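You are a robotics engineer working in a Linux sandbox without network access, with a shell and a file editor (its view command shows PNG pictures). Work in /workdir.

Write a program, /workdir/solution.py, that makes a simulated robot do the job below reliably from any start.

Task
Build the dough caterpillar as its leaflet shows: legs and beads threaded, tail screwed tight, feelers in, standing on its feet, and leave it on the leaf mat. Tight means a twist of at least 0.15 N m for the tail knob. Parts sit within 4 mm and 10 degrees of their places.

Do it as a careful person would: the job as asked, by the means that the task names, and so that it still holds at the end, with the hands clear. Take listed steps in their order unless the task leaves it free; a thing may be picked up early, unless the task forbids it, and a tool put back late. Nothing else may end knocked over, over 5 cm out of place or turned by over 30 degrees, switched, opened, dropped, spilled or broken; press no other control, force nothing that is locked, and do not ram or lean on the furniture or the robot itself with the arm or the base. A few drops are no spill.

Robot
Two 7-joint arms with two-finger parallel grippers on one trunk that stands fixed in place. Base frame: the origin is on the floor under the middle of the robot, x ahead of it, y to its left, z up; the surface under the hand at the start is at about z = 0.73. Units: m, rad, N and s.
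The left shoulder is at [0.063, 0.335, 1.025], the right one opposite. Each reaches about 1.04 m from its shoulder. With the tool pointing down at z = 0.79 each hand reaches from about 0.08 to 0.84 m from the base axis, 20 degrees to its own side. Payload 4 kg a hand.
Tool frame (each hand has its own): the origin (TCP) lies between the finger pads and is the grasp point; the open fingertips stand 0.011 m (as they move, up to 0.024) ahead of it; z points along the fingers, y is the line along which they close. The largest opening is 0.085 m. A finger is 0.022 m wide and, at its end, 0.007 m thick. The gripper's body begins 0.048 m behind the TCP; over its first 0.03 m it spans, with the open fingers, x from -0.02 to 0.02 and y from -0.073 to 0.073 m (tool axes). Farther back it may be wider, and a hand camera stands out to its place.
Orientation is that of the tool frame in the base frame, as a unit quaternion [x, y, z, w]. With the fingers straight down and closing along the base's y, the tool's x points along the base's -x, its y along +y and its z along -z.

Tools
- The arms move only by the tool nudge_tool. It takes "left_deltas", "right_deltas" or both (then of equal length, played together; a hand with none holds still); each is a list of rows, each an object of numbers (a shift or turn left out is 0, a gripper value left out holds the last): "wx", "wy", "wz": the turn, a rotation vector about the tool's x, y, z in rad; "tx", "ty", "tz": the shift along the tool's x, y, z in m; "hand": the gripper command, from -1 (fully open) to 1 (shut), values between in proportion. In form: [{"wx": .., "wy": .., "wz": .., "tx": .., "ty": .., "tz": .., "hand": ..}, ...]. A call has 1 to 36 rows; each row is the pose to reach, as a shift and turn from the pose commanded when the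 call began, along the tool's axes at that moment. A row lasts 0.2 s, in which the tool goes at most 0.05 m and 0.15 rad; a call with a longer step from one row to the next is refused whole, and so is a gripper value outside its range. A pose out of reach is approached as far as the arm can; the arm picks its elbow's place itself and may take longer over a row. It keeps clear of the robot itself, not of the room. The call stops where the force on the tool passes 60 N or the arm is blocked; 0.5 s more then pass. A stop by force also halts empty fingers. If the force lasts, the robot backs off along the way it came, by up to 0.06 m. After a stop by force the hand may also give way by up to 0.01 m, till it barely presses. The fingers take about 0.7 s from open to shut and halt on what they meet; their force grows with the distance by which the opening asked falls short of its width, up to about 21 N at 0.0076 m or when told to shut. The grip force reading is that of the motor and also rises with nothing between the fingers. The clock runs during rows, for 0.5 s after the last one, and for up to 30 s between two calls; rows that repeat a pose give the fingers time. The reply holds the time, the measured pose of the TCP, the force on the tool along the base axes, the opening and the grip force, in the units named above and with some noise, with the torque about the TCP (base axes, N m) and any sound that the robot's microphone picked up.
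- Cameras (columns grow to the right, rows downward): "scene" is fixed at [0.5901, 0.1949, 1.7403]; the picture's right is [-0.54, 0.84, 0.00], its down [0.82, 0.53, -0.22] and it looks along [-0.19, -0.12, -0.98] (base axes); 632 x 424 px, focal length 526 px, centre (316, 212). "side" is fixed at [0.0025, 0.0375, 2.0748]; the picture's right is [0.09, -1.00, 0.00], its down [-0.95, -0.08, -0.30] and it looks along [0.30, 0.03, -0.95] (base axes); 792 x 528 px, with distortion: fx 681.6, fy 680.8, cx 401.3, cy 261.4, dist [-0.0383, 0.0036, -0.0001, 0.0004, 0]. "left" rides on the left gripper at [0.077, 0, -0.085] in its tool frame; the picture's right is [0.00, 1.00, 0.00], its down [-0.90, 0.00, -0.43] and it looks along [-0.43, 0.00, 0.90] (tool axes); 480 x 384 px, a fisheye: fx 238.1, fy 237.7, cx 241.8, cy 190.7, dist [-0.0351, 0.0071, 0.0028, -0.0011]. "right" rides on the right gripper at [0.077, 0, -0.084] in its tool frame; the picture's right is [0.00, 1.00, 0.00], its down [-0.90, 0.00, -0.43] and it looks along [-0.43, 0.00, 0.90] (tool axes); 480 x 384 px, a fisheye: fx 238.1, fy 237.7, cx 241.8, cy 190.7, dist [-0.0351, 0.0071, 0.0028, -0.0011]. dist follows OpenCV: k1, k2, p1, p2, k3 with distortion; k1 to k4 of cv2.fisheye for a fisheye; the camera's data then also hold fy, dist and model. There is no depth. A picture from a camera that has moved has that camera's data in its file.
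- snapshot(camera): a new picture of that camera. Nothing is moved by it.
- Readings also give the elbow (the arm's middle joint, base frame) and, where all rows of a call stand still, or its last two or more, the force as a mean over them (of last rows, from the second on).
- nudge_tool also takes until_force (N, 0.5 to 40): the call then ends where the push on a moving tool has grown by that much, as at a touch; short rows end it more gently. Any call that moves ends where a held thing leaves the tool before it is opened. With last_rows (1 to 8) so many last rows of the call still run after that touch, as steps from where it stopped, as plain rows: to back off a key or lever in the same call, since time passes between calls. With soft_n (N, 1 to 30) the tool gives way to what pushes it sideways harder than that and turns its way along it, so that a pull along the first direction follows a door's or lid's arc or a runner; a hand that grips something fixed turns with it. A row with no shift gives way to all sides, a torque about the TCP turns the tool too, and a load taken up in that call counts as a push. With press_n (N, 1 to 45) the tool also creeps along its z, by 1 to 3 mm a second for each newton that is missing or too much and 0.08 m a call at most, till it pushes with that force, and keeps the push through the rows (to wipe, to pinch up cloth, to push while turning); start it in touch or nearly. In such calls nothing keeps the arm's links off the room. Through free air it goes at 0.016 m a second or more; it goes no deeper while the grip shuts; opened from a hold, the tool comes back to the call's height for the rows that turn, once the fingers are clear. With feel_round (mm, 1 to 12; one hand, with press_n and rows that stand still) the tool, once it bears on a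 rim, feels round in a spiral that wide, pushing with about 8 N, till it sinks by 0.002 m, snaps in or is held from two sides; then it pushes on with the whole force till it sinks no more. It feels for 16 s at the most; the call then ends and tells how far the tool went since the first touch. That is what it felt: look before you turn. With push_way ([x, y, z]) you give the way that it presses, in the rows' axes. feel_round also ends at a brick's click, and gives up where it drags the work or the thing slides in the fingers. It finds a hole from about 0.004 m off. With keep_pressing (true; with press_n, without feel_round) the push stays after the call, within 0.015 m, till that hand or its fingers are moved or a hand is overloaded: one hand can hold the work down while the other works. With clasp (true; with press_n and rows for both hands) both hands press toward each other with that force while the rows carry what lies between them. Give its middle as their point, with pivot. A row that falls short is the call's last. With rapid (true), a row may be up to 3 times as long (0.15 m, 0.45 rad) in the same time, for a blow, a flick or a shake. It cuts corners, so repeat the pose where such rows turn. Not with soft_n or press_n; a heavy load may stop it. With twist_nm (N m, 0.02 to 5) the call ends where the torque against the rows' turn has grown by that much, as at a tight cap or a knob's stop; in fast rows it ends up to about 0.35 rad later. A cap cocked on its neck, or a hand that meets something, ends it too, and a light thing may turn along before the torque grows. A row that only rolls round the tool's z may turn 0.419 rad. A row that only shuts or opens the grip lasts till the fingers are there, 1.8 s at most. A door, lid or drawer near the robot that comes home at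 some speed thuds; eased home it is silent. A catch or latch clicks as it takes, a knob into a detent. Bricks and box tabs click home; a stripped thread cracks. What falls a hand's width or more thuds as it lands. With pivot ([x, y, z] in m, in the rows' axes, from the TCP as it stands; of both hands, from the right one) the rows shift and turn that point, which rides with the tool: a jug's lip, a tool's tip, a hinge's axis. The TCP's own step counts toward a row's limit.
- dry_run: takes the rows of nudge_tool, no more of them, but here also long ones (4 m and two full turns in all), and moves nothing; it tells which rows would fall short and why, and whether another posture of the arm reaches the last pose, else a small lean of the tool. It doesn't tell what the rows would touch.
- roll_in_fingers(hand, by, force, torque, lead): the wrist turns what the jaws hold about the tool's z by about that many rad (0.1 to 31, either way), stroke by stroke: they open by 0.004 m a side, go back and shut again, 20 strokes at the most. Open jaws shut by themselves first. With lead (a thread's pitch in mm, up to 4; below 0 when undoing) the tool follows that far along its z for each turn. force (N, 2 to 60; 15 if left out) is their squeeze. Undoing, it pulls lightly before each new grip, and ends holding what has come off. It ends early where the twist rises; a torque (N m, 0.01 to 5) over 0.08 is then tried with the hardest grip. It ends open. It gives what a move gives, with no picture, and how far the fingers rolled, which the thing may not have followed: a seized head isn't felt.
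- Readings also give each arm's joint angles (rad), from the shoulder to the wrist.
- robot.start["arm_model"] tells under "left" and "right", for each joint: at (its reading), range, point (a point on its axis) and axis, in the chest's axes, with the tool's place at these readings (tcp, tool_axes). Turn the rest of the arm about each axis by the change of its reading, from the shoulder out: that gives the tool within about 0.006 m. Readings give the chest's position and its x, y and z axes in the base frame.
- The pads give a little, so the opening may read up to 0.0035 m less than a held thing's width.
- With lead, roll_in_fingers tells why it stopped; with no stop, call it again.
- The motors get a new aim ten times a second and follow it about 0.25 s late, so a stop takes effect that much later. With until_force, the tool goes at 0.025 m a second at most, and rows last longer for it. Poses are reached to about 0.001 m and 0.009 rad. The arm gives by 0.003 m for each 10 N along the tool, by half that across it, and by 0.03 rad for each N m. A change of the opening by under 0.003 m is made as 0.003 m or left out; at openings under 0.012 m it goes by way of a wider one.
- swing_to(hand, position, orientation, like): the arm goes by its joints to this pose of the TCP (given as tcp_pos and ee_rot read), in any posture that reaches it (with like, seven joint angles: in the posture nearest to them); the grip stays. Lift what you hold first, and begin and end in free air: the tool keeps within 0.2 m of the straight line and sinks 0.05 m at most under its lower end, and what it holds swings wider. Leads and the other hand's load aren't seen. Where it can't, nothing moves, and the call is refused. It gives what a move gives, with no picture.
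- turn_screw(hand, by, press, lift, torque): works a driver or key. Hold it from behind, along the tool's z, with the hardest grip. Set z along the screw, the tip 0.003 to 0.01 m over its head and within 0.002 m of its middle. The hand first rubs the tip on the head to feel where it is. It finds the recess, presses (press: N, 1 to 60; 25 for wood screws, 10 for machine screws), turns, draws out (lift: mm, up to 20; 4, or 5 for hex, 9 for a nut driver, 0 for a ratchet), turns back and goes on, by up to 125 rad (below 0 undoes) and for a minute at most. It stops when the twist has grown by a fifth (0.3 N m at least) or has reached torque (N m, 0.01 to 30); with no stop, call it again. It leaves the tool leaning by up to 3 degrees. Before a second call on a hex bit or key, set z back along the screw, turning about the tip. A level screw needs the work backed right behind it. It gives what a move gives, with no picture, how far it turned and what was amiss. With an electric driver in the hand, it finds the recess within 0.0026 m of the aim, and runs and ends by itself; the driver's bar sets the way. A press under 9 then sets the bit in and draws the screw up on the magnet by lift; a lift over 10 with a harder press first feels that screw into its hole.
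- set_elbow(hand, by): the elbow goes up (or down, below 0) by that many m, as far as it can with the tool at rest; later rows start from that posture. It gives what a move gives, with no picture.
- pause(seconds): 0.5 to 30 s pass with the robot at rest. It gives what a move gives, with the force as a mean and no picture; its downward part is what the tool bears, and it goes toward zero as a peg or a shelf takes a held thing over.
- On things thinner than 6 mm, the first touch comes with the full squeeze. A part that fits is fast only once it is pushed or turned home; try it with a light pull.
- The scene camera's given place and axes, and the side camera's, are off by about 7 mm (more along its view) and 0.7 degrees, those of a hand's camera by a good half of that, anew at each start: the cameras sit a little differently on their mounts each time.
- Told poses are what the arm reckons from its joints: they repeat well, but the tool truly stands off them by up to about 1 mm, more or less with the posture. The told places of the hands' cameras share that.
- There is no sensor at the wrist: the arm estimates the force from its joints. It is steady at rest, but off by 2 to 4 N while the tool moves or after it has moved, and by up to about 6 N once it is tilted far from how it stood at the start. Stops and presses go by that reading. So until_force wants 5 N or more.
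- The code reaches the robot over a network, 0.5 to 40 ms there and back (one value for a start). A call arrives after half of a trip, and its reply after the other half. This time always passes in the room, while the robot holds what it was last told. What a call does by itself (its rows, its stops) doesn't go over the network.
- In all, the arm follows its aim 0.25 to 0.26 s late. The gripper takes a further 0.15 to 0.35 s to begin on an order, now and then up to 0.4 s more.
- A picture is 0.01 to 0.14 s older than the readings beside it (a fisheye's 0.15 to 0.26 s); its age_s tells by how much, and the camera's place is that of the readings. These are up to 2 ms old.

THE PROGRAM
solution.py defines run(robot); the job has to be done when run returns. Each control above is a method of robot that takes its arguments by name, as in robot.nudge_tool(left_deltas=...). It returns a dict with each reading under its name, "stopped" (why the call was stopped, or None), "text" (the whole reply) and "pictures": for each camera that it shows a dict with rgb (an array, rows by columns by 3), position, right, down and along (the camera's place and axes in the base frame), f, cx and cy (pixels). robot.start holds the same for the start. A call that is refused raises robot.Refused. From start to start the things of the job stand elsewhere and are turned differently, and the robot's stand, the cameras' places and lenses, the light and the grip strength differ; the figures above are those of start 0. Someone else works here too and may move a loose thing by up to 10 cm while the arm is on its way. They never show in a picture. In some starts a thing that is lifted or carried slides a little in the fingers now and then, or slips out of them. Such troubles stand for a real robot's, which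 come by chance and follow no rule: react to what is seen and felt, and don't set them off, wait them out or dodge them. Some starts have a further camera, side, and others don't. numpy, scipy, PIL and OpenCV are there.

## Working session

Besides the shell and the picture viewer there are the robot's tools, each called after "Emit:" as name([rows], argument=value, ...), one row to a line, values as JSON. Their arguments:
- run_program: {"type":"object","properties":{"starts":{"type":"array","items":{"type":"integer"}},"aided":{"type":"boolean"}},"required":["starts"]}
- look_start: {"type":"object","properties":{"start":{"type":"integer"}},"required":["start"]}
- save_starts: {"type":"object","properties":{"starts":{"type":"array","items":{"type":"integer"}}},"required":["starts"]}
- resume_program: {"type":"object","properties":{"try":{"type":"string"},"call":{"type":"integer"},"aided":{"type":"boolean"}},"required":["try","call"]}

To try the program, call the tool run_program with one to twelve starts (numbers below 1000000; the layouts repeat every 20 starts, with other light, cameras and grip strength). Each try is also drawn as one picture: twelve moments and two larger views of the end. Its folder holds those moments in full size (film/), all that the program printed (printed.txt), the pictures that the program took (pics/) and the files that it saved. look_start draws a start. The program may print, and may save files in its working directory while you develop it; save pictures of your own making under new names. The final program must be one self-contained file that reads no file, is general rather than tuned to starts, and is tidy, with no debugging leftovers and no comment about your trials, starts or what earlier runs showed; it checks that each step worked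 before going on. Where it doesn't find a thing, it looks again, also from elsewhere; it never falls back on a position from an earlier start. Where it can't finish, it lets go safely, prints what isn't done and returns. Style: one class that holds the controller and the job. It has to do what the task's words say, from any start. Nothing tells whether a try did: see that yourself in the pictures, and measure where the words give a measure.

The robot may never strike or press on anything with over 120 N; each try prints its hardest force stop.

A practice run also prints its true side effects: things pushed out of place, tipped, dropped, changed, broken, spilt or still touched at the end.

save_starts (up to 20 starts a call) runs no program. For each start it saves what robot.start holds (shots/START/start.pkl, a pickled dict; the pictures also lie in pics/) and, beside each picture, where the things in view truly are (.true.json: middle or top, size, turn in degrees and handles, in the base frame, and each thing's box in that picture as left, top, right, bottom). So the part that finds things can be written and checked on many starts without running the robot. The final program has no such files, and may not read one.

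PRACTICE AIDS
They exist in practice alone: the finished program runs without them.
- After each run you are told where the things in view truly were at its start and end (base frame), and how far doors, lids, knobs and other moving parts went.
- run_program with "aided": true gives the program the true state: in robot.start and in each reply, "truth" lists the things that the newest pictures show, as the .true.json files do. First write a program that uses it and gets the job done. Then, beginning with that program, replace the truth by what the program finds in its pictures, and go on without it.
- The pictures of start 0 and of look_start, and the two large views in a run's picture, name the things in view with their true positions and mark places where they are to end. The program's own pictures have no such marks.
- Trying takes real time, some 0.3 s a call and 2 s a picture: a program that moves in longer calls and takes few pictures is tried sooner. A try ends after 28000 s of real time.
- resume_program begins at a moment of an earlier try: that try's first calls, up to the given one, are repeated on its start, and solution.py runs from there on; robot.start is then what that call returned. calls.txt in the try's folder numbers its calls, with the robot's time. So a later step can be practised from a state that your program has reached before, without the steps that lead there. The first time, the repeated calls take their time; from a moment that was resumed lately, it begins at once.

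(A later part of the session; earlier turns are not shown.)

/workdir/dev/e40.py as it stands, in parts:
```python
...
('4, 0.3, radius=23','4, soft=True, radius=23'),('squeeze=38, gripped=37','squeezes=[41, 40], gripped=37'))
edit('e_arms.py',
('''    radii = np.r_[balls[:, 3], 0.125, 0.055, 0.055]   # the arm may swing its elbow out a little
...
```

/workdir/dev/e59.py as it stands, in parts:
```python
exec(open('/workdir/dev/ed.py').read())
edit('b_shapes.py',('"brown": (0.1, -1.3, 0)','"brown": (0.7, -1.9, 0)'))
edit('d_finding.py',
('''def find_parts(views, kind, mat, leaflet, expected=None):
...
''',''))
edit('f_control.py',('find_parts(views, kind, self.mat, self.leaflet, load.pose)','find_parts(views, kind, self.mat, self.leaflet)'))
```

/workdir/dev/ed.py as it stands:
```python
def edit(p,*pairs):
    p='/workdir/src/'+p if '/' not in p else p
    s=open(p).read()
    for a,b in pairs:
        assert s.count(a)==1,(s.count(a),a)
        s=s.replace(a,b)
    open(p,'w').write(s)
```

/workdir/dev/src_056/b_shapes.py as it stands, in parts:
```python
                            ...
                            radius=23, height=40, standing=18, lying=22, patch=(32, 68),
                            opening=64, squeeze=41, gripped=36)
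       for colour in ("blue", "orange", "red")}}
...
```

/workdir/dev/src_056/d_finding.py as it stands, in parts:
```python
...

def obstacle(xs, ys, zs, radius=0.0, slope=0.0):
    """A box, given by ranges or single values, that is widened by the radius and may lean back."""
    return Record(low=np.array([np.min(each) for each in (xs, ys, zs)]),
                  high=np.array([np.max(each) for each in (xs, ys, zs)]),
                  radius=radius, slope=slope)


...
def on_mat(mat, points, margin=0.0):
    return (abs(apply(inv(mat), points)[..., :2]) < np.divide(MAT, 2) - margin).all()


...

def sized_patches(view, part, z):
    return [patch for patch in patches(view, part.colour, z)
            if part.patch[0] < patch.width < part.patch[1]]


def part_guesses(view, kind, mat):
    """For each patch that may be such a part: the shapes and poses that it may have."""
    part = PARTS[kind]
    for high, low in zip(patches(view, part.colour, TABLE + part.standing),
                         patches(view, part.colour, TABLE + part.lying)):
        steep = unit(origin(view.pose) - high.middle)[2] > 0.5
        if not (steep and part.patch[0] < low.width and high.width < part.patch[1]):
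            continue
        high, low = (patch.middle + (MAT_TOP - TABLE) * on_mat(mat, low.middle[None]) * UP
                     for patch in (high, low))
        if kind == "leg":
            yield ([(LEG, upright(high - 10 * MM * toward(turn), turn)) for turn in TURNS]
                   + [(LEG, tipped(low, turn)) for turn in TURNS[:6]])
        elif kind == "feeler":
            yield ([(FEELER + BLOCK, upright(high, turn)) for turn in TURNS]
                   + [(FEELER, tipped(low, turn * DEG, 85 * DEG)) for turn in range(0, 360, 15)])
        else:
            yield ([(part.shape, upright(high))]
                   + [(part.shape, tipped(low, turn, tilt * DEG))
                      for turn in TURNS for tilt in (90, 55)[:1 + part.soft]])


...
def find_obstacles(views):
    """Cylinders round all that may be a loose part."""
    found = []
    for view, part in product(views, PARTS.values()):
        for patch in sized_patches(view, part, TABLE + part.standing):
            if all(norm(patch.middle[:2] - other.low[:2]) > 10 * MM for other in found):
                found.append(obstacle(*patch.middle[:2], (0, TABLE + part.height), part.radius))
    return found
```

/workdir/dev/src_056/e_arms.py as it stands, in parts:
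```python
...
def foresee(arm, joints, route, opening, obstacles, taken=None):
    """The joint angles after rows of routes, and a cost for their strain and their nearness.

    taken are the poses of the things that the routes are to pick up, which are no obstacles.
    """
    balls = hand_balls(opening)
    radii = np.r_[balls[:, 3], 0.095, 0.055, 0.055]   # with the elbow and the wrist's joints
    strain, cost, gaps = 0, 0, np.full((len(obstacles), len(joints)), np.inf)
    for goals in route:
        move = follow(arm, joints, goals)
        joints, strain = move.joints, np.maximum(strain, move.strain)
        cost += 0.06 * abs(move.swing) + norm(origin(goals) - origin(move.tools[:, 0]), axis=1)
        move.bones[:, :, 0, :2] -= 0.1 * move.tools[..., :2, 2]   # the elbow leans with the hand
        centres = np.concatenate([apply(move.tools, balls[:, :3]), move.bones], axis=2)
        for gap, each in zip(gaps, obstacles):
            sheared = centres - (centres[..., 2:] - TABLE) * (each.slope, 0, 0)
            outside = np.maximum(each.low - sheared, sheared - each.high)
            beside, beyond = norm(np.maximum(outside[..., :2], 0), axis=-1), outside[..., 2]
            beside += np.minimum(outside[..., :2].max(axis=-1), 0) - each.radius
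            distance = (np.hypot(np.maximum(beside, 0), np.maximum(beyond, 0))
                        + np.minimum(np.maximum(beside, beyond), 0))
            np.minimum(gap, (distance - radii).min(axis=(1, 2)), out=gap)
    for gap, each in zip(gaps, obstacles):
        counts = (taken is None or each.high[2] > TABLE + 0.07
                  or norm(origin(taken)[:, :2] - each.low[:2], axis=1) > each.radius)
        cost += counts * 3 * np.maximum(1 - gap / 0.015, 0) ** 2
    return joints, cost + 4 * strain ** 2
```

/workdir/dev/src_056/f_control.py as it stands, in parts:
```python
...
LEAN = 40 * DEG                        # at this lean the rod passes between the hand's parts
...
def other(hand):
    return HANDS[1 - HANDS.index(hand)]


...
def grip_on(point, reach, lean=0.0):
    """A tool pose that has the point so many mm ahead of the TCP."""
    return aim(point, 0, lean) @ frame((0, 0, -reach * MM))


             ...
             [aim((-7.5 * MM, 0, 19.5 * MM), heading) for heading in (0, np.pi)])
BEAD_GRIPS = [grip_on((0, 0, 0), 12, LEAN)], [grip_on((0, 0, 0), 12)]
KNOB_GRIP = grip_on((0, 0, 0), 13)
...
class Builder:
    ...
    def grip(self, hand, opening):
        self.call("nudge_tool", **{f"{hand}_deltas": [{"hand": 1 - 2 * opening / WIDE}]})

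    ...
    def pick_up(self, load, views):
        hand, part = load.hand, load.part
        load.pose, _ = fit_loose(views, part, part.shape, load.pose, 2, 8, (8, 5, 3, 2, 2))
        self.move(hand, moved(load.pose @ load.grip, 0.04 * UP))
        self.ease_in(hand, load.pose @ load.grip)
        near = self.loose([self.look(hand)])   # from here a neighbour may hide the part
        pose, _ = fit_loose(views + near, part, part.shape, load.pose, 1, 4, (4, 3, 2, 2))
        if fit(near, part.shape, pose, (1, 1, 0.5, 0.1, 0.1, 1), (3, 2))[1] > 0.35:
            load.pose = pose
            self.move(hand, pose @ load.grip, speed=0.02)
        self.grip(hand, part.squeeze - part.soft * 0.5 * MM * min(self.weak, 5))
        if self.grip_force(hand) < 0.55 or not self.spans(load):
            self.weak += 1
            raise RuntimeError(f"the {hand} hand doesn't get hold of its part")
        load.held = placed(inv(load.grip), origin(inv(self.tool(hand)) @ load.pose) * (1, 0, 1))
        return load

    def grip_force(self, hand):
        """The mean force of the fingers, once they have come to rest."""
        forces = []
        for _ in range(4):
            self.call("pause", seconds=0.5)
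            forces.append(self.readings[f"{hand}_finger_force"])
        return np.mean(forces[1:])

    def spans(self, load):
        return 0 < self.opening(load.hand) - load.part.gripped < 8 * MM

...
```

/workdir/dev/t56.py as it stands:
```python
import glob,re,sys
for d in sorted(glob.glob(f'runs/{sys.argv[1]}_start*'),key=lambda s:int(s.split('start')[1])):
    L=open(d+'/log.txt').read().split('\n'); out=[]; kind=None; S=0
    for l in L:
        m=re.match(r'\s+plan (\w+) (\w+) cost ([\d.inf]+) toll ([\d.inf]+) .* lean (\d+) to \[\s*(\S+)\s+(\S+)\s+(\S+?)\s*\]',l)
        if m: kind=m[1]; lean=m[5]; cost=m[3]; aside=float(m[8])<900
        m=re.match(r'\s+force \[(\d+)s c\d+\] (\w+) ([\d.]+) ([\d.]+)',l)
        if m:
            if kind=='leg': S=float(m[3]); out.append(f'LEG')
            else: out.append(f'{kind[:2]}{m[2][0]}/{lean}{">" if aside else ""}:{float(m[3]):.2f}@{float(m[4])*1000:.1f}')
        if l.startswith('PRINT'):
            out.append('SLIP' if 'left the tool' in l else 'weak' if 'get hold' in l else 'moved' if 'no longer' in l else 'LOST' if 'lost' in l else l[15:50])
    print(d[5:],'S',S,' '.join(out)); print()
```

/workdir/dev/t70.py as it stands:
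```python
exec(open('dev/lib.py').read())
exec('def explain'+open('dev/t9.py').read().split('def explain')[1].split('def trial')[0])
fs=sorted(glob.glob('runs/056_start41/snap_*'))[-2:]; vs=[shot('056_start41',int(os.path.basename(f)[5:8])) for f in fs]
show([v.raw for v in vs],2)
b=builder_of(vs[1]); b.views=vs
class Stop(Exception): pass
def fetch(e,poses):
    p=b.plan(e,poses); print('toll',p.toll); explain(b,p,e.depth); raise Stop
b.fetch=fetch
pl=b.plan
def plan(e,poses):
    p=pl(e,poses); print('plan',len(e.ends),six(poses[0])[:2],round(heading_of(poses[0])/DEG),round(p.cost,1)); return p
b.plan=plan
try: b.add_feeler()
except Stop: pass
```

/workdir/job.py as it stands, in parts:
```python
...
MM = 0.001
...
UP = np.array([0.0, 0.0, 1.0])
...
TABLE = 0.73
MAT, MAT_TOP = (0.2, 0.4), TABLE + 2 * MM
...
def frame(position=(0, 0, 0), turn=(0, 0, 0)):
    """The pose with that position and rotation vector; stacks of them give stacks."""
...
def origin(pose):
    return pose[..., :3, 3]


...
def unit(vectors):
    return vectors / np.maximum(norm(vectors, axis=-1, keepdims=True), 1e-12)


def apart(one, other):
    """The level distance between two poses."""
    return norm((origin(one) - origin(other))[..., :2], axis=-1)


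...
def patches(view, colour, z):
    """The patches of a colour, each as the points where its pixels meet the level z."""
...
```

```bash
cd /workdir; python3 dev/t56.py 056; python3 dev/t56.py 053 | head -40; cat dev/x57.py | head -80
```

```text
056_start40 S 37.07 LEG LEG LEG blr/40:1.00@41.1 orr/40:1.37@41.6 LEG SLIP LEG SLIP LEG rer/40:1.17@41.1 blr/40:1.20@41.6 LEG orl/0:1.67@40.7 knr/0:36.73@31.7 fel/0>:18.03@14.7 fel/0>:17.97@14.7 32] The caterpillar is built and st

056_start41 S 39.0 LEG blr/40:1.43@41.0 orr/40:0.70@41.4 LEG LEG rer/40:1.40@41.4 blr/40:0.43@41.0 weak blr/40:1.53@40.7 LEG orl/0:0.97@41.4 LOST orl/0:1.03@41.4 knr/0:38.67@31.5 fel/0>:19.43@14.8 SLIP fel/0>:17.63@14.4 86] Setback: there is no safe way t 90] Setback: there is no safe way t 94] Setback: there is no safe way t 98] Setback: there is no safe way t 02] Setback: there is no safe way t 06] Setback: there is no safe way t

056_start42 S 31.93 LEG blr/40:1.27@41.5 orr/40:0.03@41.3 weak orr/40:1.53@40.8 LEG LEG rer/40:0.97@41.3 blr/40:1.47@41.3 LEG LEG orl/0:1.10@41.3 knr/0:31.47@31.9 fel/0>:19.50@14.9 fel/0>:20.37@14.9 94] The caterpillar is built and st

056_start43 S 44.53 LEG LEG blr/40:0.63@41.5 orr/40:0.60@41.3 LOST orl/40:0.53@41.5 weak orl/40:1.40@40.8 LEG LEG rer/40:0.77@40.8 bll/40:0.37@41.5 weak bll/0>:1.23@40.8 blr/40:0.57@41.3 LEG 3] Setback: no loose orange is to b 99] Setback: no loose orange is to  35] Setback: no loose orange is to  71] Setback: no loose orange is to  07] Setback: no loose orange is to  43] Setback: no loose orange is to  79] Setback: no loose orange is to  15] Setback: no loose orange is to  51] Setback: no loose orange is to  87] Setback: no loose orange is to  23] Setback: no loose orange is to 

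056_start44 S 27.93 LEG LEG blr/40:1.13@41.5 orr/40:0.33@42.0 weak orl/40:1.43@40.8 LEG rer/40:1.30@41.3 bll/40:0.97@41.5 LEG orr/0:1.10@41.5 knr/0:28.07@31.9 fel/0>:17.47@14.9 fel/0>:17.33@14.9 71] The caterpillar is built and st

056_start45 S 36.1 LEG blr/40:0.90@41.3 orr/40:0.83@41.6 LEG LEG rer/40:1.40@41.3 bll/40:1.07@41.3 LEG orl/0:0.77@41.3 knr/0:35.93@32.0 fel/0>:19.50@14.0 fel/0>:20.80@14.9 46] The caterpillar is built and st

056_start47 S 43.9 LEG blr/40:1.30@40.9 orr/40:1.70@40.3 LEG LEG rer/40:0.03@41.5 weak rer/40:1.63@40.9 bll/40:1.63@40.0 LEG orl/0:1.27@40.0 knr/0:44.00@31.6 fel/0>:28.80@14.8 fel/0>:27.07@14.8 58] The caterpillar is built and st

056_start48 S 29.0 LEG blr/40:1.10@41.6 orr/40:0.57@41.2 LEG LEG weak LEG LEG LEG rer/40:0.93@41.2 bll/40:1.30@41.6 LEG orl/0:0.90@41.6 knr/0:28.70@32.0 fel/0>:18.07@14.8 fel/0>:18.10@14.8 16] The caterpillar is built and st

056_start50 S 35.8 LEG blr/40:0.70@41.3 orr/40:0.60@41.6 LEG LEG rer/40:1.40@41.3 blr/40:1.10@41.6 LEG LEG orl/0:1.40@41.3 knr/0:35.47@32.0 fel/0>:17.93@14.9 fel/0>:20.93@14.9 66] The caterpillar is built and st

056_start51 S 28.1 LEG blr/40:1.20@41.7 orr/40:1.13@41.7 LOST orr/52:0.67@41.7 LEG LEG rer/40:1.13@41.7 bll/40:0.63@41.1 LEG LEG orl/0:0.90@41.1 knr/0:27.47@32.1 fel/0>:17.63@14.7 fel/0>:17.70@14.7 03] The caterpillar is built and st

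056_start54 S 30.03 LEG blr/40:0.93@41.3 orl/40:0.53@41.6 weak orr/40:1.33@40.6 LEG LEG rer/40:0.10@40.6 weak rer/40:1.43@39.7 bll/40:0.77@41.3 LOST 6] Setback: no loose blue is to be  2] Setback: no loose blue is to be  8] Setback: no loose blue is to be  moved 0] Setback: no loose blue is to be  96] Setback: no loose blue is to be 32] Setback: no loose blue is to be 68] Setback: no loose blue is to be 04] Setback: no loose blue is to be 40] Setback: no loose blue is to be 76] Setback: no loose blue is to be

056_start55 S 29.87 LEG LEG blr/40:0.93@40.3 orr/40:1.20@40.8 LEG rer/40:1.47@40.3 bll/40:1.80@40.3 LEG orl/0:1.60@40.3 knr/0:29.77@31.7 fel/0>:17.23@13.9 fel/0>:19.33@14.9 32] The caterpillar is built and st

053_start3 S 26.57 LEG SLIP LEG SLIP LEG LEG SLIP moved LEG LEG blr/40:1.60@40.5 orr/40:1.43@40.5 LEG SLIP LEG weak

053_start6 S 40.8 LEG blr/40:2.37@39.3 orr/40:1.00@40.3 weak orr/40:0.90@40.3 weak orl/40:2.40@39.3 LEG LEG rer/40:2.07@39.3 blr/40:1.43@40.3 LEG orr/0:1.63@38.9 knr/0:40.90@31.5 fel/0>:23.70@14.1 fel/0>:26.20@14.7 06] The caterpillar is built and st

053_start9 S 26.73 LEG LEG blr/40:0.93@40.5 weak blr/40:2.30@39.9 orr/40:1.70@39.9 LEG rer/40:1.30@40.8 blr/40:1.17@40.5 LEG orl/0:1.43@40.8 knr/0:27.07@31.5 fel/0>:16.77@14.7 fel/0>:17.20@14.7 86] The caterpillar is built and st

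053_start12 S 39.67 LEG blr/40:0.47@40.8 weak blr/40:1.03@40.8 weak blr/40:1.77@38.8 orr/40:1.13@40.8 weak orl/40:0.67@40.8 weak orr/0>:1.80@39.1 orr/40:1.10@40.8 weak orr/40:0.93@40.8 weak

053_start25 S 34.87 LEG blr/40:1.47@40.3 SLIP moved bll/40:0.10@40.3 weak bll/40:0.47@40.3 weak blr/40:1.73@39.1 SLIP blr/40:2.43@39.1 orr/40:1.50@40.3 LEG LEG rer/40:1.70@40.3 bll/40:1.60@39.1 LEG orl/0:1.13@40.3 weak

053_start27 S 28.5 LEG blr/40:1.30@40.5 orr/40:1.50@40.8 SLIP orr/40:1.53@40.8 LEG LEG rer/40:1.83@40.8 SLIP rer/40:2.23@39.9 LOST rer/40:0.57@40.8 weak rer/40:2.43@40.5 SLIP rer/40:0.67@40.8 weak

053_start34 S 44.63 LEG blr/40:1.53@39.5 orl/40:1.80@39.3 LEG rer/40:0.50@40.8 weak rer/40:1.87@39.5 blr/40:0.53@40.0 weak bll/40:2.37@39.3 LEG orr/0:2.87@39.3 SLIP orr/0:2.40@39.3 knr/0:44.73@31.7 fel/0>:29.27@14.8 fel/0>:27.30@14.8 95] Setback: there is no safe way t 99] Setback: there is no safe way t 03] Setback: there is no safe way t

053_start35 S 21.1 LEG blr/40:0.93@40.8 weak bll/40:0.93@40.8 weak moved bll/40:2.23@39.6 orr/40:1.20@40.8 LEG SLIP LEG LEG rer/40:1.03@40.8 weak rer/40:1.10@40.8 weak

053_start36 S 22.13 LEG blr/40:0.73@40.4 weak blr/40:0.90@40.8 weak bll/0>:2.57@39.6 blr/40:0.10@40.0 weak blr/40:1.83@40.8 orr/40:1.43@40.8 LEG rer/40:1.57@40.0 blr/40:1.10@40.8 weak bll/40:0.77@40.8 weak moved

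053_start37 S 27.93 LEG blr/40:0.87@40.3 weak bll/40:1.40@39.6 orr/40:0.10@40.3 weak orr/40:2.40@39.2 LEG LEG rer/40:2.03@40.0 bll/40:1.83@40.9 LEG orl/0:1.40@40.9 knr/0:27.80@32.0 fel/0>:16.73@14.8 fel/0>:16.93@14.8 04] The caterpillar is built and st

053_start38 S 34.93 LEG blr/40:1.77@40.5 moved orl/0>:1.30@40.5 orr/40:0.33@40.9 weak orr/40:0.43@40.5 weak moved orr/40:2.13@39.1 LEG LEG rer/40:1.40@40.5 blr/40:1.33@40.5 LEG orr/0:1.00@40.5 weak orr/0:0.60@40.5 weak

053_start39 S 25.03 LEG blr/40:1.10@40.3 weak bll/40:1.00@40.9 weak bll/40:2.40@39.7 orr/40:1.17@40.9 LEG weak LEG LEG rer/40:1.27@40.9 blr/40:0.70@41.2 weak blr/40:1.13@40.3 weak moved

def run(robot):
    global DEV
    import os
    start=int(os.getcwd().split('start')[-1])
    class D(Dev):
        def grip(self,hand,opening):
            return trial(hand) if 0.037<opening<0.042 else Dev.grip(self,hand,opening)
    DEV=b=D(robot); b.setbacks=0; b.truth=None
    b.survey(); ASK=39.5; cmd=lambda mm:1-2*mm/85
    def rd(hand):
        r=b.readings; return f"{r[hand+'_gripper_width']*1000:.1f}/{r[hand+'_finger_force']:.1f}{'!' if r['stopped'] else ''}"
    def g(hand,mm): Builder.grip(b,hand,mm*MM); return rd(hand)
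    def rows(hand,asks,still=False):
        b.call('nudge_tool',**{hand+'_deltas':[dict(hand=cmd(a),**({} if still else {'tx':0.0002*(i%2==0)*(i<len(asks)-1)})) for i,a in enumerate(asks)]}); return rd(hand)
    methods={f'from{o}':(o,lambda h:g(h,ASK)) for o in (48,51,54,57,60,64)}
    methods['steps']=(49.5,lambda h:','.join(g(h,a) for a in (46.1,42.8,ASK)))
    methods['ramp']=(49,lambda h:rows(h,[47,46,45,44,43,42,41,40,ASK,ASK,ASK,ASK]))
    methods['moving']=(54,lambda h:rows(h,[ASK]*6))
    names=list(methods); b.k=start
    def trial(hand):
        b.k+=2
        for i in range(len(names)):
            name=names[(i+b.k)%len(names)]; o,f=methods[name]
            Builder.grip(b,hand,o*MM); t=b.readings['t']; first=f(hand); dt=b.readings['t']-t
            b.call('pause',seconds=0.5); log('##',kind,i,name,f'{dt:.2f}',first,rd(hand))
        Builder.grip(b,hand,0.054); home=b.aims[hand]
        if kind!='red':
            t=b.readings['t']
            try:
                b.call('roll_in_fingers',hand=hand,by=-0.1,force=(3,5)[b.k//2%2],lead=-1); first=rd(hand); text=b.readings['text'].split('\n'); dt=b.readings['t']-t
                b.call('pause',seconds=0.5); log('##',kind,9,f'roll{(3,5)[b.k//2%2]}',f'{dt:.2f}',first,rd(hand),_six(inv(home)@b.tool(hand)),[l[:200] for l in text if not l.startswith(('left','right','chest','t:'))])
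                b.aims[hand]=b.tool(hand); b.move(hand,home,speed=0.03)
            except RuntimeError as e: log('## ERR roll',e)
        Builder.grip(b,hand,0.064)
        raise KeyError
    for kind in ('blue','orange','red'):
        for pose in b.find_loose(kind):
            if pose[1,3]<-0.33: continue
            try: b.fetch(errand_to([moved(pose,LIFT*UP)],LIFT,kind,BEAD_GRIPS[0]),[pose])
            except KeyError: pass
            except RuntimeError as e: log('ERR',e)
            b.rest()
```

```bash
cd /workdir; ls -d runs/057*; for d in runs/057*; do echo == $d; grep -h '##' $d/log.txt | grep -v roll | awk '{print $2,$3,$4,$6,$7}' | tr '\n' ';' | cut -c1-1500; echo; done | head -30; grep -n -i "broke" runs/057*/*.txt runs/056*/*.txt | head
```

```text
runs/057_start13
runs/057_start35
runs/057_start41
runs/057_start43
runs/057_start45
runs/057_start47
runs/057_start51
runs/057_start54
== runs/057_start13
blue 0 steps 46.4/0.1,43.6/0.5,49.2/0.1! 33.2/14.2;blue 1 ramp 39.2/0.8 39.2/0.7;blue 2 moving 39.6/0.7 39.6/0.9;blue 3 from48 39.6/1.4 39.6/0.8;blue 4 from51 38.4/1.4 38.4/1.6;blue 5 from54 39.6/0.7 39.6/0.4;blue 6 from57 39.6/0.5 39.6/0.3;blue 7 from60 38.0/2.0 38.4/2.1;blue 8 from64 38.4/2.7 38.4/1.6;blue 0 moving 39.2/0.1 39.2/0.0;blue 1 from48 39.2/0.1 39.2/0.1;blue 2 from51 39.2/0.0 39.2/0.0;blue 3 from54 39.2/0.0 39.2/0.1;blue 4 from57 39.2/0.0 39.2/0.1;blue 5 from60 39.2/0.0 39.2/0.1;blue 6 from64 39.2/0.0 39.2/0.0;blue 7 steps 46.0/0.0,43.2/0.2,39.2/0.0 39.2/0.0;blue 8 ramp 39.2/0.2 39.2/0.1;orange 0 from51 40.0/1.7 40.0/1.9;orange 1 from54 38.8/2.3 38.8/2.8;orange 2 from57 38.8/2.7 38.8/2.3;orange 3 from60 38.8/2.7 38.8/2.5;orange 4 from64 38.8/3.1 38.8/2.6;orange 5 steps 45.6/0.0,42.8/1.2,40.0/0.0! 40.4/0.4;orange 6 ramp 39.6/0.9 39.6/1.1;orange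 7 moving 39.6/0.5 39.6/1.0;orange 8 from48 38.4/1.3 38.4/1.6;orange 0 from57 38.4/3.0 38.4/4.0;orange 1 from60 39.2/2.3 39.2/2.5;orange 2 from64 40.4/1.2! 40.0/0.4;orange 3 steps 46.0/0.0,42.8/0.0,38.4/1.6 38.8/1.2;orange 4 ramp 38.8/1.6 38.8/1.4;orange 5 moving 38.8/2.1 38.8/1.3;orange 6 from48 38.8/1.4 38.8/1.7;orange 7 from51 38.4/1.9 38.4/1.4;orange 8 from54 39.6/0.8 39.6/1.2;red 0 from64 39.6/0.1! 40.0/0.8;red 1 steps 46.0/0.0,42.8/0.0,40.0/0.7 40.0/1.2;red 2 ramp 39.2/0.3 39.2/0.7;red 3 moving 39.6/0.1 39.6/0.8;red 4 from48 39.6/0.7 39.6/0.8;red 5 from51 40.0/0.6 40.0/0.6;red 6 from54 40.0/0.9 40.0/0.3;red 7 from57 40

== runs/057_start35
blue 0 from51 40.5/1.7 40.5/1.4;blue 1 from54 40.5/1.8 39.9/2.1;blue 2 from57 38.7/12.2 40.8/1.5;blue 3 from60 40.5/1.8 40.5/0.8;blue 4 from64 39.9/1.7 39.9/1.5;blue 5 steps 45.9/0.2,43.2/0.5,40.5/1.1! 40.5/1.0;blue 6 ramp 39.9/1.3 39.9/1.4;blue 7 moving 40.5/0.8! 39.9/0.5;blue 8 from48 40.8/1.5! 40.5/1.5;blue 0 from57 40.5/2.2 39.9/1.9;blue 1 from60 40.8/1.3! 40.5/0.7;blue 2 from64 39.9/1.8 39.9/1.4;blue 3 steps 45.9/0.0,42.9/0.1,39.3/1.4 39.3/1.4;blue 4 ramp 39.6/1.0 39.6/1.3;blue 5 moving 39.9/0.7 39.9/1.0;blue 6 from48 40.8/1.3! 40.5/1.1;blue 7 from51 39.9/1.3 39.9/1.3;blue 8 from54 39.6/4.6 40.5/0.9;orange 0 from64 39.6/1.8 39.6/1.8;orange 1 steps 46.5/0.1,42.9/1.2,40.8/1.5! 40.5/0.7;orange 2 ramp 39.6/1.9 39.6/1.9;orange 3 moving 39.9/1.0 39.9/1.0;orange 4 from48 39.3/9.3 41.1/2.4;orange 5 from51 39.9/2.0 39.9/1.0;orange 6 from54 40.5/0.0! 40.5/0.9;orange 7 from57 39.9/1.5 39.9/0.8;orange 8 from60 39.6/1.4 39.3/0.4;orange 0 ramp 40.8/0.1 40.8/0.0;orange 1 moving 39.9/0.1 39.9/0.1;orange 2 from48 39.9/0.1 39.9/0.1;orange 3 from51 39.9/0.0 39.9/0.1;orange 4 from54 39.9/0.0 39.9/0.0;orange 5 from57 39.9/0.0 39.9/0.0;orange 6 from60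 39.9/0.1 39.9/0.1;orange 7 from64 39.9/0.1 39.9/0.1;orange 8 steps 45.9/0.0,42.9/0.0,39.9/0.0 39.9/0.0;red 0 from48 40.5/2.5 39.9/2.0;red 1 from51 39.6/2.4 39.6/2.0;red 2 from54 40.5/1.4 39.9/1.2;red 3 from57 40.5/0.9! 40.5/1.0;red 4 from60 39.9/1.1 39.9/1.1;red 5 from64 38.7/14.3 39.9/0.1;red 6 steps 45.9/0.1,43.2/0.1,39.6/1.7 39.6/0.8;red 7 ra

== runs/057_start41
blue 0 ramp 39.9/2.5 39.9/2.5;blue 1 moving 43.7/0.8! 40.3/1.5;blue 2 from48 39.5/4.6 40.7/0.7;blue 3 from51 39.9/1.6 39.9/1.2;blue 4 from54 39.9/0.6 39.9/0.9;blue 5 from57 39.9/0.9! 39.9/1.6;blue 6 from60 39.9/1.3 39.9/0.8;blue 7 from64 39.9/1.4! 39.5/0.8;blue 8 steps 46.7/0.1,42.9/0.1,39.9/0.8 39.9/1.7;blue 0 from48 39.9/2.2 39.9/2.2;blue 1 from51 40.3/1.9 40.3/1.8;blue 2 from54 39.9/2.1 39.9/2.0;blue 3 from57 40.3/1.4 39.9/2.2;blue 4 from60 42.2/7.0! 49.8/0.0;blue 5 from64 40.3/1.7 40.3/1.1;blue 6 steps 46.0/0.0,43.3/0.4,39.9/1.8 39.9/2.2;blue 7 ramp 39.9/1.6! 39.9/2.5;blue 8 moving 40.3/2.0 40.3/1.8;orange 0 from54 39.5/5.4 39.9/0.1;orange 1 from57 40.3/0.0 40.3/0.8;orange 2 from60 39.5/1.3 39.5/0.9;orange 3 from64 39.9/0.7 39.9/0.8;orange 4 steps 45.6/0.0,42.9/0.1,39.9/0.4 39.9/0.9;orange 5 ramp 44.5/1.4! 39.9/0.6;orange 6 moving 39.9/0.4 39.9/1.1;orange 7 from48 49.8/0.1! 39.9/0.5;orange 8 from51 38.4/7.5 39.5/1.6;orange 0 from60 39.9/2.2 39.9/1.3;orange 1 from64 40.3/1.4 40.3/1.5;orange 2 steps 46.0/0.1,43.3/1.1,39.9/1.8 39.9/1.5;orange 3 ramp 40.3/0.8 40.3/1.3;orange 4 moving 39.9/1.1 39.9/1.6;orange 5 from48 40.3/1.2 43.3/0.1;orange 6 from51 39.9/1.0 39.9/0.7;orange 7 from54 47.9/1.2! 39.9/1.3;orange 8 from57 43.3/2.2! 39.9/0.8;red 0 steps 46.0/0.0,43.3/0.9,39.9/2.4 39.9/1.7;red 1 ramp 38.4/3.3 38.4/3.1;red 2 moving 39.9/2.3 39.9/1.8;red 3 from48 40.3/1.8 40.3/1.8;red 4 from51 39.9/1.6 39.9/1.9;red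 5 from54 39.9/2.4! 39.9/1.9;red 6 from57 40.3/1.5 40.3/2.0;red 7 from

== runs/057_start43
blue 0 from48 40.1/1.7 40.1/2.6;blue 1 from51 40.3/1.7 40.3/1.5;blue 2 from54 37.9/17.0 39.6/0.6;blue 3 from57 39.6/1.3 39.6/0.5;blue 4 from60 40.1/0.5 40.1/0.7;blue 5 from64 40.1/1.0 40.1/0.2;blue 6 steps 46.1/0.1,42.7/0.0,37.9/0.7 37.9/1.7;blue 7 ramp 39.1/0.7 39.1/0.3;blue 8 moving 39.6/0.1 39.6/0.7;blue 0 from54 40.1/1.3 40.1/1.4;blue 1 from57 40.3/1.9 40.3/2.3;blue 2 from60 39.1/2.5 39.1/2.7;blue 3 from64 39.6/7.6 40.1/1.2;blue 4 steps 46.1/0.0,42.7/0.0,36.7/2.2 36.7/2.6;blue 5 ramp 40.1/0.7 40.1/0.8;blue 6 moving 37.2/2.7 37.2/2.9;blue 7 from48 40.1/0.8 40.1/1.0;blue 8 from51 37.9/2.5 37.9/1.5;orange 0 from60 40.1/1.5 40.1/2.3;orange 1 from64 40.3/1.8 40.3/1.7;orange 2 steps 46.1/0.0,43.2/0.6,40.1/1.6 40.1/2.2;orange 3 ramp 39.1/2.7 39.1/2.4;orange 4 moving 42.5/0.1! 40.1/2.0;orange 5 from48 40.1/1.2 40.3/1.4;orange 6 from51 38.4/3.5 38.4/2.4;orange 7 from54 40.1/1.5 40.1/1.9;orange 8 from57 40.1/1.5 40.1/1.4;orange 0 steps 46.3/0.0,43.7/1.0,40.1/2.2 40.1/1.5;orange 1 ramp 40.1/1.6 40.1/2.1;orange 2 moving 40.1/1.2! 39.6/2.2;orange 3 from48 40.1/1.9 40.1/1.9;orange 4 from51 38.4/3.2 38.4/2.7;orange 5 from54 39.6/1.3 39.6/1.4;orange 6 from57 40.1/1.5 40.1/1.8;orange 7 from60 39.1/0.1 39.6/0.9;orange 8 from64 40.1/1.0 40.1/2.3;red 0 moving 40.1/2.1 40.1/1.3;red 1 from48 40.1/1.8 40.1/1.1;red 2 from51 38.9/4.0 38.4/2.1;red 3 from54 39.6/1.3 39.6/1.7;red 4 from57 40.1/1.1 40.1/1.0;red 5 from60 39.6/1.6! 39.6/0.9;red 6 from64 40.1/2.2 40.1/1.2;red 7 steps 46.1/0.0,42.7/0.1,3

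== runs/057_start45
blue 0 from54 40.0/1.6 40.0/2.0;blue 1 from57 40.4/1.4 40.0/2.1;blue 2 from60 40.4/1.3 40.4/1.8;blue 3 from64 40.0/1.7 40.0/1.3;blue 4 steps 46.0/0.1,43.2/0.9,38.8/8.0 40.4/0.3;blue 5 ramp 40.0/0.8! 39.6/0.7;blue 6 moving 39.6/0.6 39.6/0.6;blue 7 from48 40.0/0.2 40.0/0.8;blue 8 from51 39.2/0.1 39.6/0.2;blue 0 from60 40.0/2.4 40.0/1.5;blue 1 from64 40.4/1.4 40.4/2.1;blue 2 steps 46.0/0.0,43.6/0.6,40.0/1.8 40.0/1.5;blue 3 ramp 40.0/0.1! 40.0/0.3;blue 4 moving 40.4/0.9 40.4/0.2;blue 5 from48 39.6/0.8 39.6/0.4;blue 6 from51 39.6/1.0 39.6/0.4;blue 7 from54 40.0/0.6 40.0/1.0;blue 8 from57 40.0/0.6 40.0/1.0;orange 0 steps 46.0/0.0,43.2/0.1,39.2/0.1 39.2/0.1;orange 1 ramp 40.4/0.0 40.4/0.1;orange 2 moving 39.2/0.1 39.2/0.1;orange 3 from48 39.2/0.2 39.2/0.0;orange 4 from51 39.2/0.0 39.2/0.0;orange 5 from54 39.2/0.1 39.2/0.1;orange 6 from57 39.2/0.1 39.2/0.0;orange 7 from60 39.2/0.1 39.2/0.1;orange 8 from64 39.2/0.1 39.2/0.0;orange 0 moving 40.0/1.5 40.0/2.0;orange 1 from48 40.4/1.7 40.4/1.7;orange 2 from51 40.0/2.0 40.0/2.3;orange 3 from54 40.4/1.2 40.4/1.6;orange 4 from57 40.0/2.0 40.0/1.8;orange 5 from60 40.4/2.3 40.4/1.2;orange 6 from64 40.0/1.5! 40.0/1.8;orange 7 steps 46.0/0.1,43.2/0.9,39.6/1.8 39.6/1.8;orange 8 ramp 40.0/0.8 40.0/1.3;red 0 from51 40.0/2.4 40.0/2.2;red 1 from54 40.4/1.6 40.0/2.6;red 2 from57 40.8/1.4 40.0/1.9;red 3 from60 40.4/1.8! 40.4/1.9;red 4 from64 40.4/2.3! 40.4/1.6;red 5 steps 46.0/0.0,43.2/0.4,40.0/1.8 40.0/2.1;red 6 ramp 38.4/4.0 38.4/4.3;red 7 moving 40

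== runs/057_start47
blue 0 from60 40.0/1.5 40.0/1.9;blue 1 from64 39.1/1.8 39.1/2.3;blue 2 steps 46.1/0.1,43.2/0.7,38.0/3.4 38.0/3.5;blue 3 ramp 38.0/2.7 38.0/3.5;blue 4 moving 38.9/2.1 38.9/2.0;blue 5 from48 39.1/1.9 39.1/1.9;blue 6 from51 38.9/2.4 38.9/2.3;blue 7 from54 39.1/1.6 39.1/1.6;blue 8 from57 38.9/2.3 38.9/1.4;blue 0 steps 46.4/0.0,43.5/0.7,38.3/3.1 38.3/3.5;blue 1 ramp 40.0/0.4! 40.0/0.3;blue 2 moving 38.3/1.4 38.3/1.4;blue 3 from48 39.7/1.0 39.7/0.9;blue 4 from51 39.7/1.2 39.7/0.8;blue 5 from54 38.3/1.8 38.0/1.6;blue 6 from57 38.3/1.4 38.3/1.4;blue 7 from60 38.3/1.0 38.3/1.1;blue 8 from64 39.7/0.9 39.7/0.5;orange 0 moving 38.9/2.3 38.9/2.4;orange 1 from48 39.7/2.8 39.7/1.9;orange 2 from51 40.0/1.6 40.0/1.9;orange 3 from54 38.9/2.4 38.9/2.4;orange 4 from57 40.0/1.4 40.0/1.5;orange 5 from60 39.1/1.3 39.1/2.0;orange 6 from64 35.7/24.5 40.0/0.0;orange 7 steps 46.1/0.1,42.9/0.0,40.3/0.9 40.0/0.5;orange 8 ramp 39.1/0.8 39.1/0.4;orange 0 from51 40.0/1.9 40.0/2.1;orange 1 from54 39.7/0.4! 40.0/0.7;orange 2 from57 38.3/1.3 38.3/1.5;orange 3 from60 39.7/0.9 39.7/0.5;orange 4 from64 39.7/1.1 39.7/0.8;orange 5 steps 46.7/0.0,42.9/0.1,38.9/0.9 38.9/1.4;orange 6 ramp 39.1/1.2 39.1/1.0;orange 7 moving 38.9/1.5 38.9/1.6;orange 8 from48 38.3/1.4 38.3/1.2;red 0 from57 40.0/1.5 40.0/1.6;red 1 from60 39.1/3.1 39.1/3.0;red 2 from64 39.1/3.1 39.1/2.5;red 3 steps 45.5/0.0,42.9/0.5,48.4/0.0! 40.0/2.4;red 4 ramp 34.5/0.0 40.9/0.1;red 5 moving 40.0/1.0 40.0/0.4;red 6 from48 40.3/0.7 40.3/0.3;red 7 from51 39.

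== runs/057_start51
blue 0 moving 39.9/1.4 39.9/1.4;blue 1 from48 39.9/1.4! 39.9/1.5;blue 2 from51 40.5/0.9! 39.9/1.3;blue 3 from54 40.5/2.1! 40.5/1.0;blue 4 from57 40.5/1.4 40.5/1.3;blue 5 from60 39.9/2.4 39.9/1.9;blue 6 from64 40.5/1.1 42.3/0.0;blue 7 steps 46.5/0.1,42.9/0.9,39.6/1.8 39.6/1.4;blue 8 ramp 40.5/0.8 40.5/1.1;blue 0 from51 40.8/2.0 40.5/1.4;blue 1 from54 40.5/1.3! 40.5/1.8;blue 2 from57 39.9/2.4 39.9/1.9;blue 3 from60 40.8/1.6 41.7/0.1;blue 4 from64 39.9/2.2 39.9/1.3;blue 5 steps 45.9/0.1,43.2/0.1,39.6/1.8 39.6/1.6;blue 6 ramp 40.5/1.4 40.5/2.0;blue 7 moving 39.9/2.0 39.9/1.5;blue 8 from48 40.5/1.2 40.5/1.4;orange 0 from57 39.9/2.0 39.9/1.6;orange 1 from60 40.5/1.8 39.9/1.7;orange 2 from64 40.5/0.6 39.9/1.3;orange 3 steps 45.9/0.2,43.2/0.6,39.9/1.7 39.9/1.5;orange 4 ramp 39.9/1.2 39.9/1.5;orange 5 moving 39.9/1.4! 39.9/1.1;orange 6 from48 40.5/1.2 39.9/1.4;orange 7 from51 39.6/8.9 40.5/1.2;orange 8 from54 39.6/0.7 39.6/1.0;orange 0 from64 39.9/2.3 39.9/1.9;orange 1 steps 45.9/0.2,43.2/0.9,39.9/2.2 39.9/1.7;orange 2 ramp 39.9/2.5 39.9/1.9;orange 3 moving 40.5/1.5 40.5/1.5;orange 4 from48 39.9/1.4 39.9/1.9;orange 5 from51 40.5/1.2! 40.5/1.4;orange 6 from54 39.9/1.8 39.9/2.2;orange 7 from57 40.5/1.5! 40.5/2.0;orange 8 from60 39.9/1.7 40.5/2.1;red 0 ramp 39.9/1.5 39.9/1.3;red 1 moving 40.5/1.7! 40.5/1.4;red 2 from48 40.5/6.0 40.5/1.6;red 3 from51 38.7/4.7 39.9/1.6;red 4 from54 40.5/1.1! 40.5/1.9;red 5 from57 39.9/2.1 39.9/1.6;red 6 from60 40.5/1.2 40.5/1.6;red 7 from64 40.5/1.5 39.9/1

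== runs/057_start54
blue 0 from54 40.0/1.6 40.0/1.5;blue 1 from57 39.7/1.7 39.7/1.9;blue 2 from60 40.0/2.0 40.0/1.3;blue 3 from64 40.3/0.3! 40.3/0.5;blue 4 steps 46.4/0.1,43.2/0.1,39.7/0.8 39.7/0.6;blue 5 ramp 40.0/0.4 40.0/0.8;blue 6 moving 38.7/1.5! 38.7/1.1;blue 7 from48 40.0/0.7 40.0/0.9;blue 8 from51 36.5/17.0 40.0/0.7;blue 0 from60 40.0/2.4 40.0/1.5;blue 1 from64 39.0/1.5 39.0/1.8;blue 2 steps 46.1/0.0,43.2/0.3,40.3/0.7! 40.0/0.9;blue 3 ramp 39.7/1.1 39.7/0.9;blue 4 moving 39.7/0.7 39.7/0.6;blue 5 from48 38.7/0.9 38.7/1.1;blue 6 from51 38.7/1.3 38.7/1.3;blue 7 from54 40.0/0.0! 40.3/0.8;blue 8 from57 39.7/1.4 39.7/1.6;orange 0 steps 46.4/0.1,43.2/0.0,39.0/0.1 39.0/0.2;orange 1 ramp 40.3/0.1 40.3/0.0;orange 2 moving 39.0/0.0 39.0/0.1;orange 3 from48 39.0/0.2 39.0/0.0;orange 4 from51 39.0/0.0 39.0/0.1;orange 5 from54 39.0/0.0 39.0/0.1;orange 6 from57 39.0/0.2 39.0/0.1;orange 7 from60 39.0/0.1 39.0/0.1;orange 8 from64 39.0/0.1 39.0/0.1;orange 0 moving 40.0/0.2! 40.3/0.5;orange 1 from48 39.7/1.0 39.7/1.2;orange 2 from51 40.0/1.3 39.7/0.9;orange 3 from54 38.7/1.2 38.7/1.2;orange 4 from57 40.0/1.3 40.0/0.5;orange 5 from60 40.0/0.4! 40.0/1.0;orange 6 from64 40.0/0.1! 40.0/1.3;orange 7 steps 46.1/0.1,43.2/0.0,34.6/13.3 40.0/0.9;orange 8 ramp 39.0/0.7 39.0/0.7;red 0 from51 40.0/1.4 40.0/1.9;red 1 from54 38.4/2.6 38.4/2.3;red 2 from57 40.0/1.4 40.0/1.7;red 3 from60 39.0/2.1 39.0/2.5;red 4 from64 38.7/2.4 38.7/1.7;red 5 steps 46.7/0.1,42.9/0.5,40.6/0.6! 40.3/0.7;red 6 ramp 39.0/1.2 39.0/1.5;red 7 movi
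```

```bash
cd /workdir; grep -n "grip<pick\|grip \[\|force \[\|SOUND" runs/056_start47/log.txt | head -40; ls runs/056_start47 | grep -v "^snap\|^state"
```

```text
13:      grip [68s c34] right close_on 0.045 -> 0.0484 23.6
35:      grip [140s c70] right pick_up 0.0 -> 0.0281 43.9
36:      force [144s c74] right 43.63 0.0281
59:      force [211s c115] right 1.3 0.0409
71:      grip [240s c134] right rest 0.0589 -> 0.0597 0.1
83:      force [274s c155] right 1.7 0.0403
112:      grip [330s c191] left pick_up 0.0 -> 0.0281 43.6
113:      force [334s c195] left 43.67 0.0281
126:      grip [377s c219] right pick_up 0.0 -> 0.0281 43.6
127:      force [381s c223] right 44.03 0.0281
152:      force [442s c264] right 0.03 0.0415
168:      force [480s c290] right 1.63 0.0409
191:      force [542s c331] left 1.63 0.04
219:      grip [601s c368] right pick_up 0.0 -> 0.0281 43.7
220:      force [605s c372] right 43.9 0.0281
240:      grip [650s c405] left close_on 0.0 -> 0.0281 43.9
252:      force [690s c431] left 1.27 0.04
276:      grip [741s c467] right pick_up 0.0 -> 0.0316 42.9
277:      force [745s c471] right 44.0 0.0316
295:      grip [780s c499] right close_on 0.046 -> 0.0577 44.1
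298:      grip [790s c506] left close_on 0.0 -> 0.0319 44.0
300:      grip [799s c510] left close_on 0.0 -> 0.0316 43.6
301:      grip [807s c514] left close_on 0.0 -> 0.0316 43.9
303:      grip [816s c518] left close_on 0.0 -> 0.0316 43.3
304:      grip [825s c522] left close_on 0.0 -> 0.0319 44.0
305:      grip [833s c526] left close_on 0.0 -> 0.0316 43.8
306:      grip [842s c530] left close_on 0.0 -> 0.0316 43.9
307:      grip [850s c534] left close_on 0.0 -> 0.0319 43.5
308:      grip [859s c538] left close_on 0.0 -> 0.0319 43.3
310:      grip [868s c542] left close_on 0.0 -> 0.0316 43.9
311:      grip [876s c546] left close_on 0.0 -> 0.0316 43.3
314:      grip [941s c555] right rest 0.0757 -> 0.0763 0.1
322:      grip [966s c570] right close_on 0.0 -> 0.0316 43.6
335:      grip [1020s c594] left pick_up 0.009 -> 0.0148 29.0
336:      force [1025s c598] left 28.8 0.0148
360:      grip [1077s c631] left pick_up 0.009 -> 0.0148 27.1
361:      force [1081s c635] left 27.07 0.0148
calls.txt
film
film.png
log.txt
pics
printed.txt
solution.py
```

```bash
cd /workdir; cat > dev/e60.py <<'EOF'
exec(open('/workdir/dev/ed.py').read())
edit('d_finding.py',
('''def obstacle(xs, ys, zs, radius=0.0, slope=0.0):
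    """A box, given by ranges or single values, that is widened by the radius and may lean back."""
''','''def obstacle(xs, ys, zs, radius=0.0, slope=0.0, spots=()):
    """A box, given by ranges or single values, that is widened by the radius and may lean back.

    One that stands for a loose part has the spots where that part may be.
    """
'''),
('radius=radius, slope=slope)','radius=radius, slope=slope, spots=spots)'),
('''def sized_patches(view, part, z):
    return [patch for patch in patches(view, part.colour, z)
            if part.patch[0] < patch.width < part.patch[1]]
''','''def sized_patches(view, part, z):
    return [patch for patch in patches(view, part.colour, z)
            if part.patch[0] < patch.width < part.patch[1]]


def part_patches(view, part):
    """Where the patches that may be such a part put it: if it stands, and if it lies."""
    both = (patches(view, part.colour, TABLE + z) for z in (part.standing, part.lying))
    return [(high.middle, low.middle) for high, low in zip(*both)
            if part.patch[0] < low.width and high.width < part.patch[1]]
'''),
('''    for high, low in zip(patches(view, part.colour, TABLE + part.standing),
                         patches(view, part.colour, TABLE + part.lying)):
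        steep = unit(origin(view.pose) - high.middle)[2] > 0.5
        if not (steep and part.patch[0] < low.width and high.width < part.patch[1]):
            continue
        high, low = (patch.middle + (MAT_TOP - TABLE) * on_mat(mat, low.middle[None]) * UP
                     for patch in (high, low))
''','''    for high, low in part_patches(view, part):
        if unit(origin(view.pose) - high)[2] < 0.5:
            continue
        high, low = np.array([high, low]) + (MAT_TOP - TABLE) * on_mat(mat, low[None]) * UP
'''),
('''        for patch in sized_patches(view, part, TABLE + part.standing):
            if all(norm(patch.middle[:2] - other.low[:2]) > 10 * MM for other in found):
                found.append(obstacle(*patch.middle[:2], (0, TABLE + part.height), part.radius))
''','''        for high, low in part_patches(view, part):
            if all(norm((high - other.low)[:2]) > 10 * MM for other in found):
                found.append(obstacle(*high[:2], (0, TABLE + part.height), part.radius,
                                      spots=(high, low)))
'''))
edit('e_arms.py',
('''        counts = (taken is None or each.high[2] > TABLE + 0.07
                  or norm(origin(taken)[:, :2] - each.low[:2], axis=1) > each.radius)
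        cost += counts * 3 * np.maximum(1 - gap / 0.015, 0) ** 2
''','''        for spot in () if taken is None else each.spots:
            gap[apart(taken, frame(spot)) < each.radius] = np.inf
        cost += 3 * np.maximum(1 - gap / 0.015, 0) ** 2
'''))
edit('b_shapes.py',('opening=64, squeeze=41, gripped=36','opening=64, squeeze=39.5, gripped=35'))
edit('f_control.py',
('[grip_on((0, 0, 0), 12, LEAN)], [grip_on((0, 0, 0), 12)]','[grip_on((0, 0, 0), 12, LEAN)], [grip_on((0, 0, 0), 9)]'),
('''        self.grip(hand, part.squeeze - part.soft * 0.5 * MM * min(self.weak, 5))
        if self.grip_force(hand) < 0.55 or not self.spans(load):
''','''        self.grip(hand, part.squeeze - part.soft * 0.5 * MM * min(self.weak, 3))
        if self.grip_force(hand) < max(1.1 - 0.15 * self.weak, 0.5) or not self.spans(load):
'''))
EOF
python3 dev/e60.py; python3 dev/t70.py
```

```text
Traceback (most recent call last):
  File "/workdir/dev/t70.py", line 14, in <module>
    try: b.add_feeler()
         ~~~~~~~~~~~~^^
  File "/workdir/job.py", line 1520, in add_feeler
    self.bring(errand, FEELER_GRIPS, insert)
    ~~~~~~~~~~^^^^^^^^^^^^^^^^^^^^^^^^^^^^^^
  File "/workdir/job.py", line 1227, in bring
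    load, places = self.plan(errand, poses), self.spare_places(kind, poses)
                   ~~~~~~~~~^^^^^^^^^^^^^^^
  File "/workdir/dev/t70.py", line 12, in plan
    p=pl(e,poses); print('plan',len(e.ends),six(poses[0])[:2],round(heading_of(poses[0])/DEG),round(p.cost,1)); return p
  File "/workdir/job.py", line 1052, in plan
    joints, reach = foresee(arm, self.joints(hand).repeat(len(parts), axis=0),
                    ~~~~~~~^^^^^^^^^^^^^^^^^^^^^^^^^^^^^^^^^^^^^^^^^^^^^^^^^^^
  File "/workdir/job.py", line 734, in foresee
    for spot in () if taken is None else each.spots:
                                         ^^^^^^^^^^
AttributeError: 'types.SimpleNamespace' object has no attribute 'spots'
```

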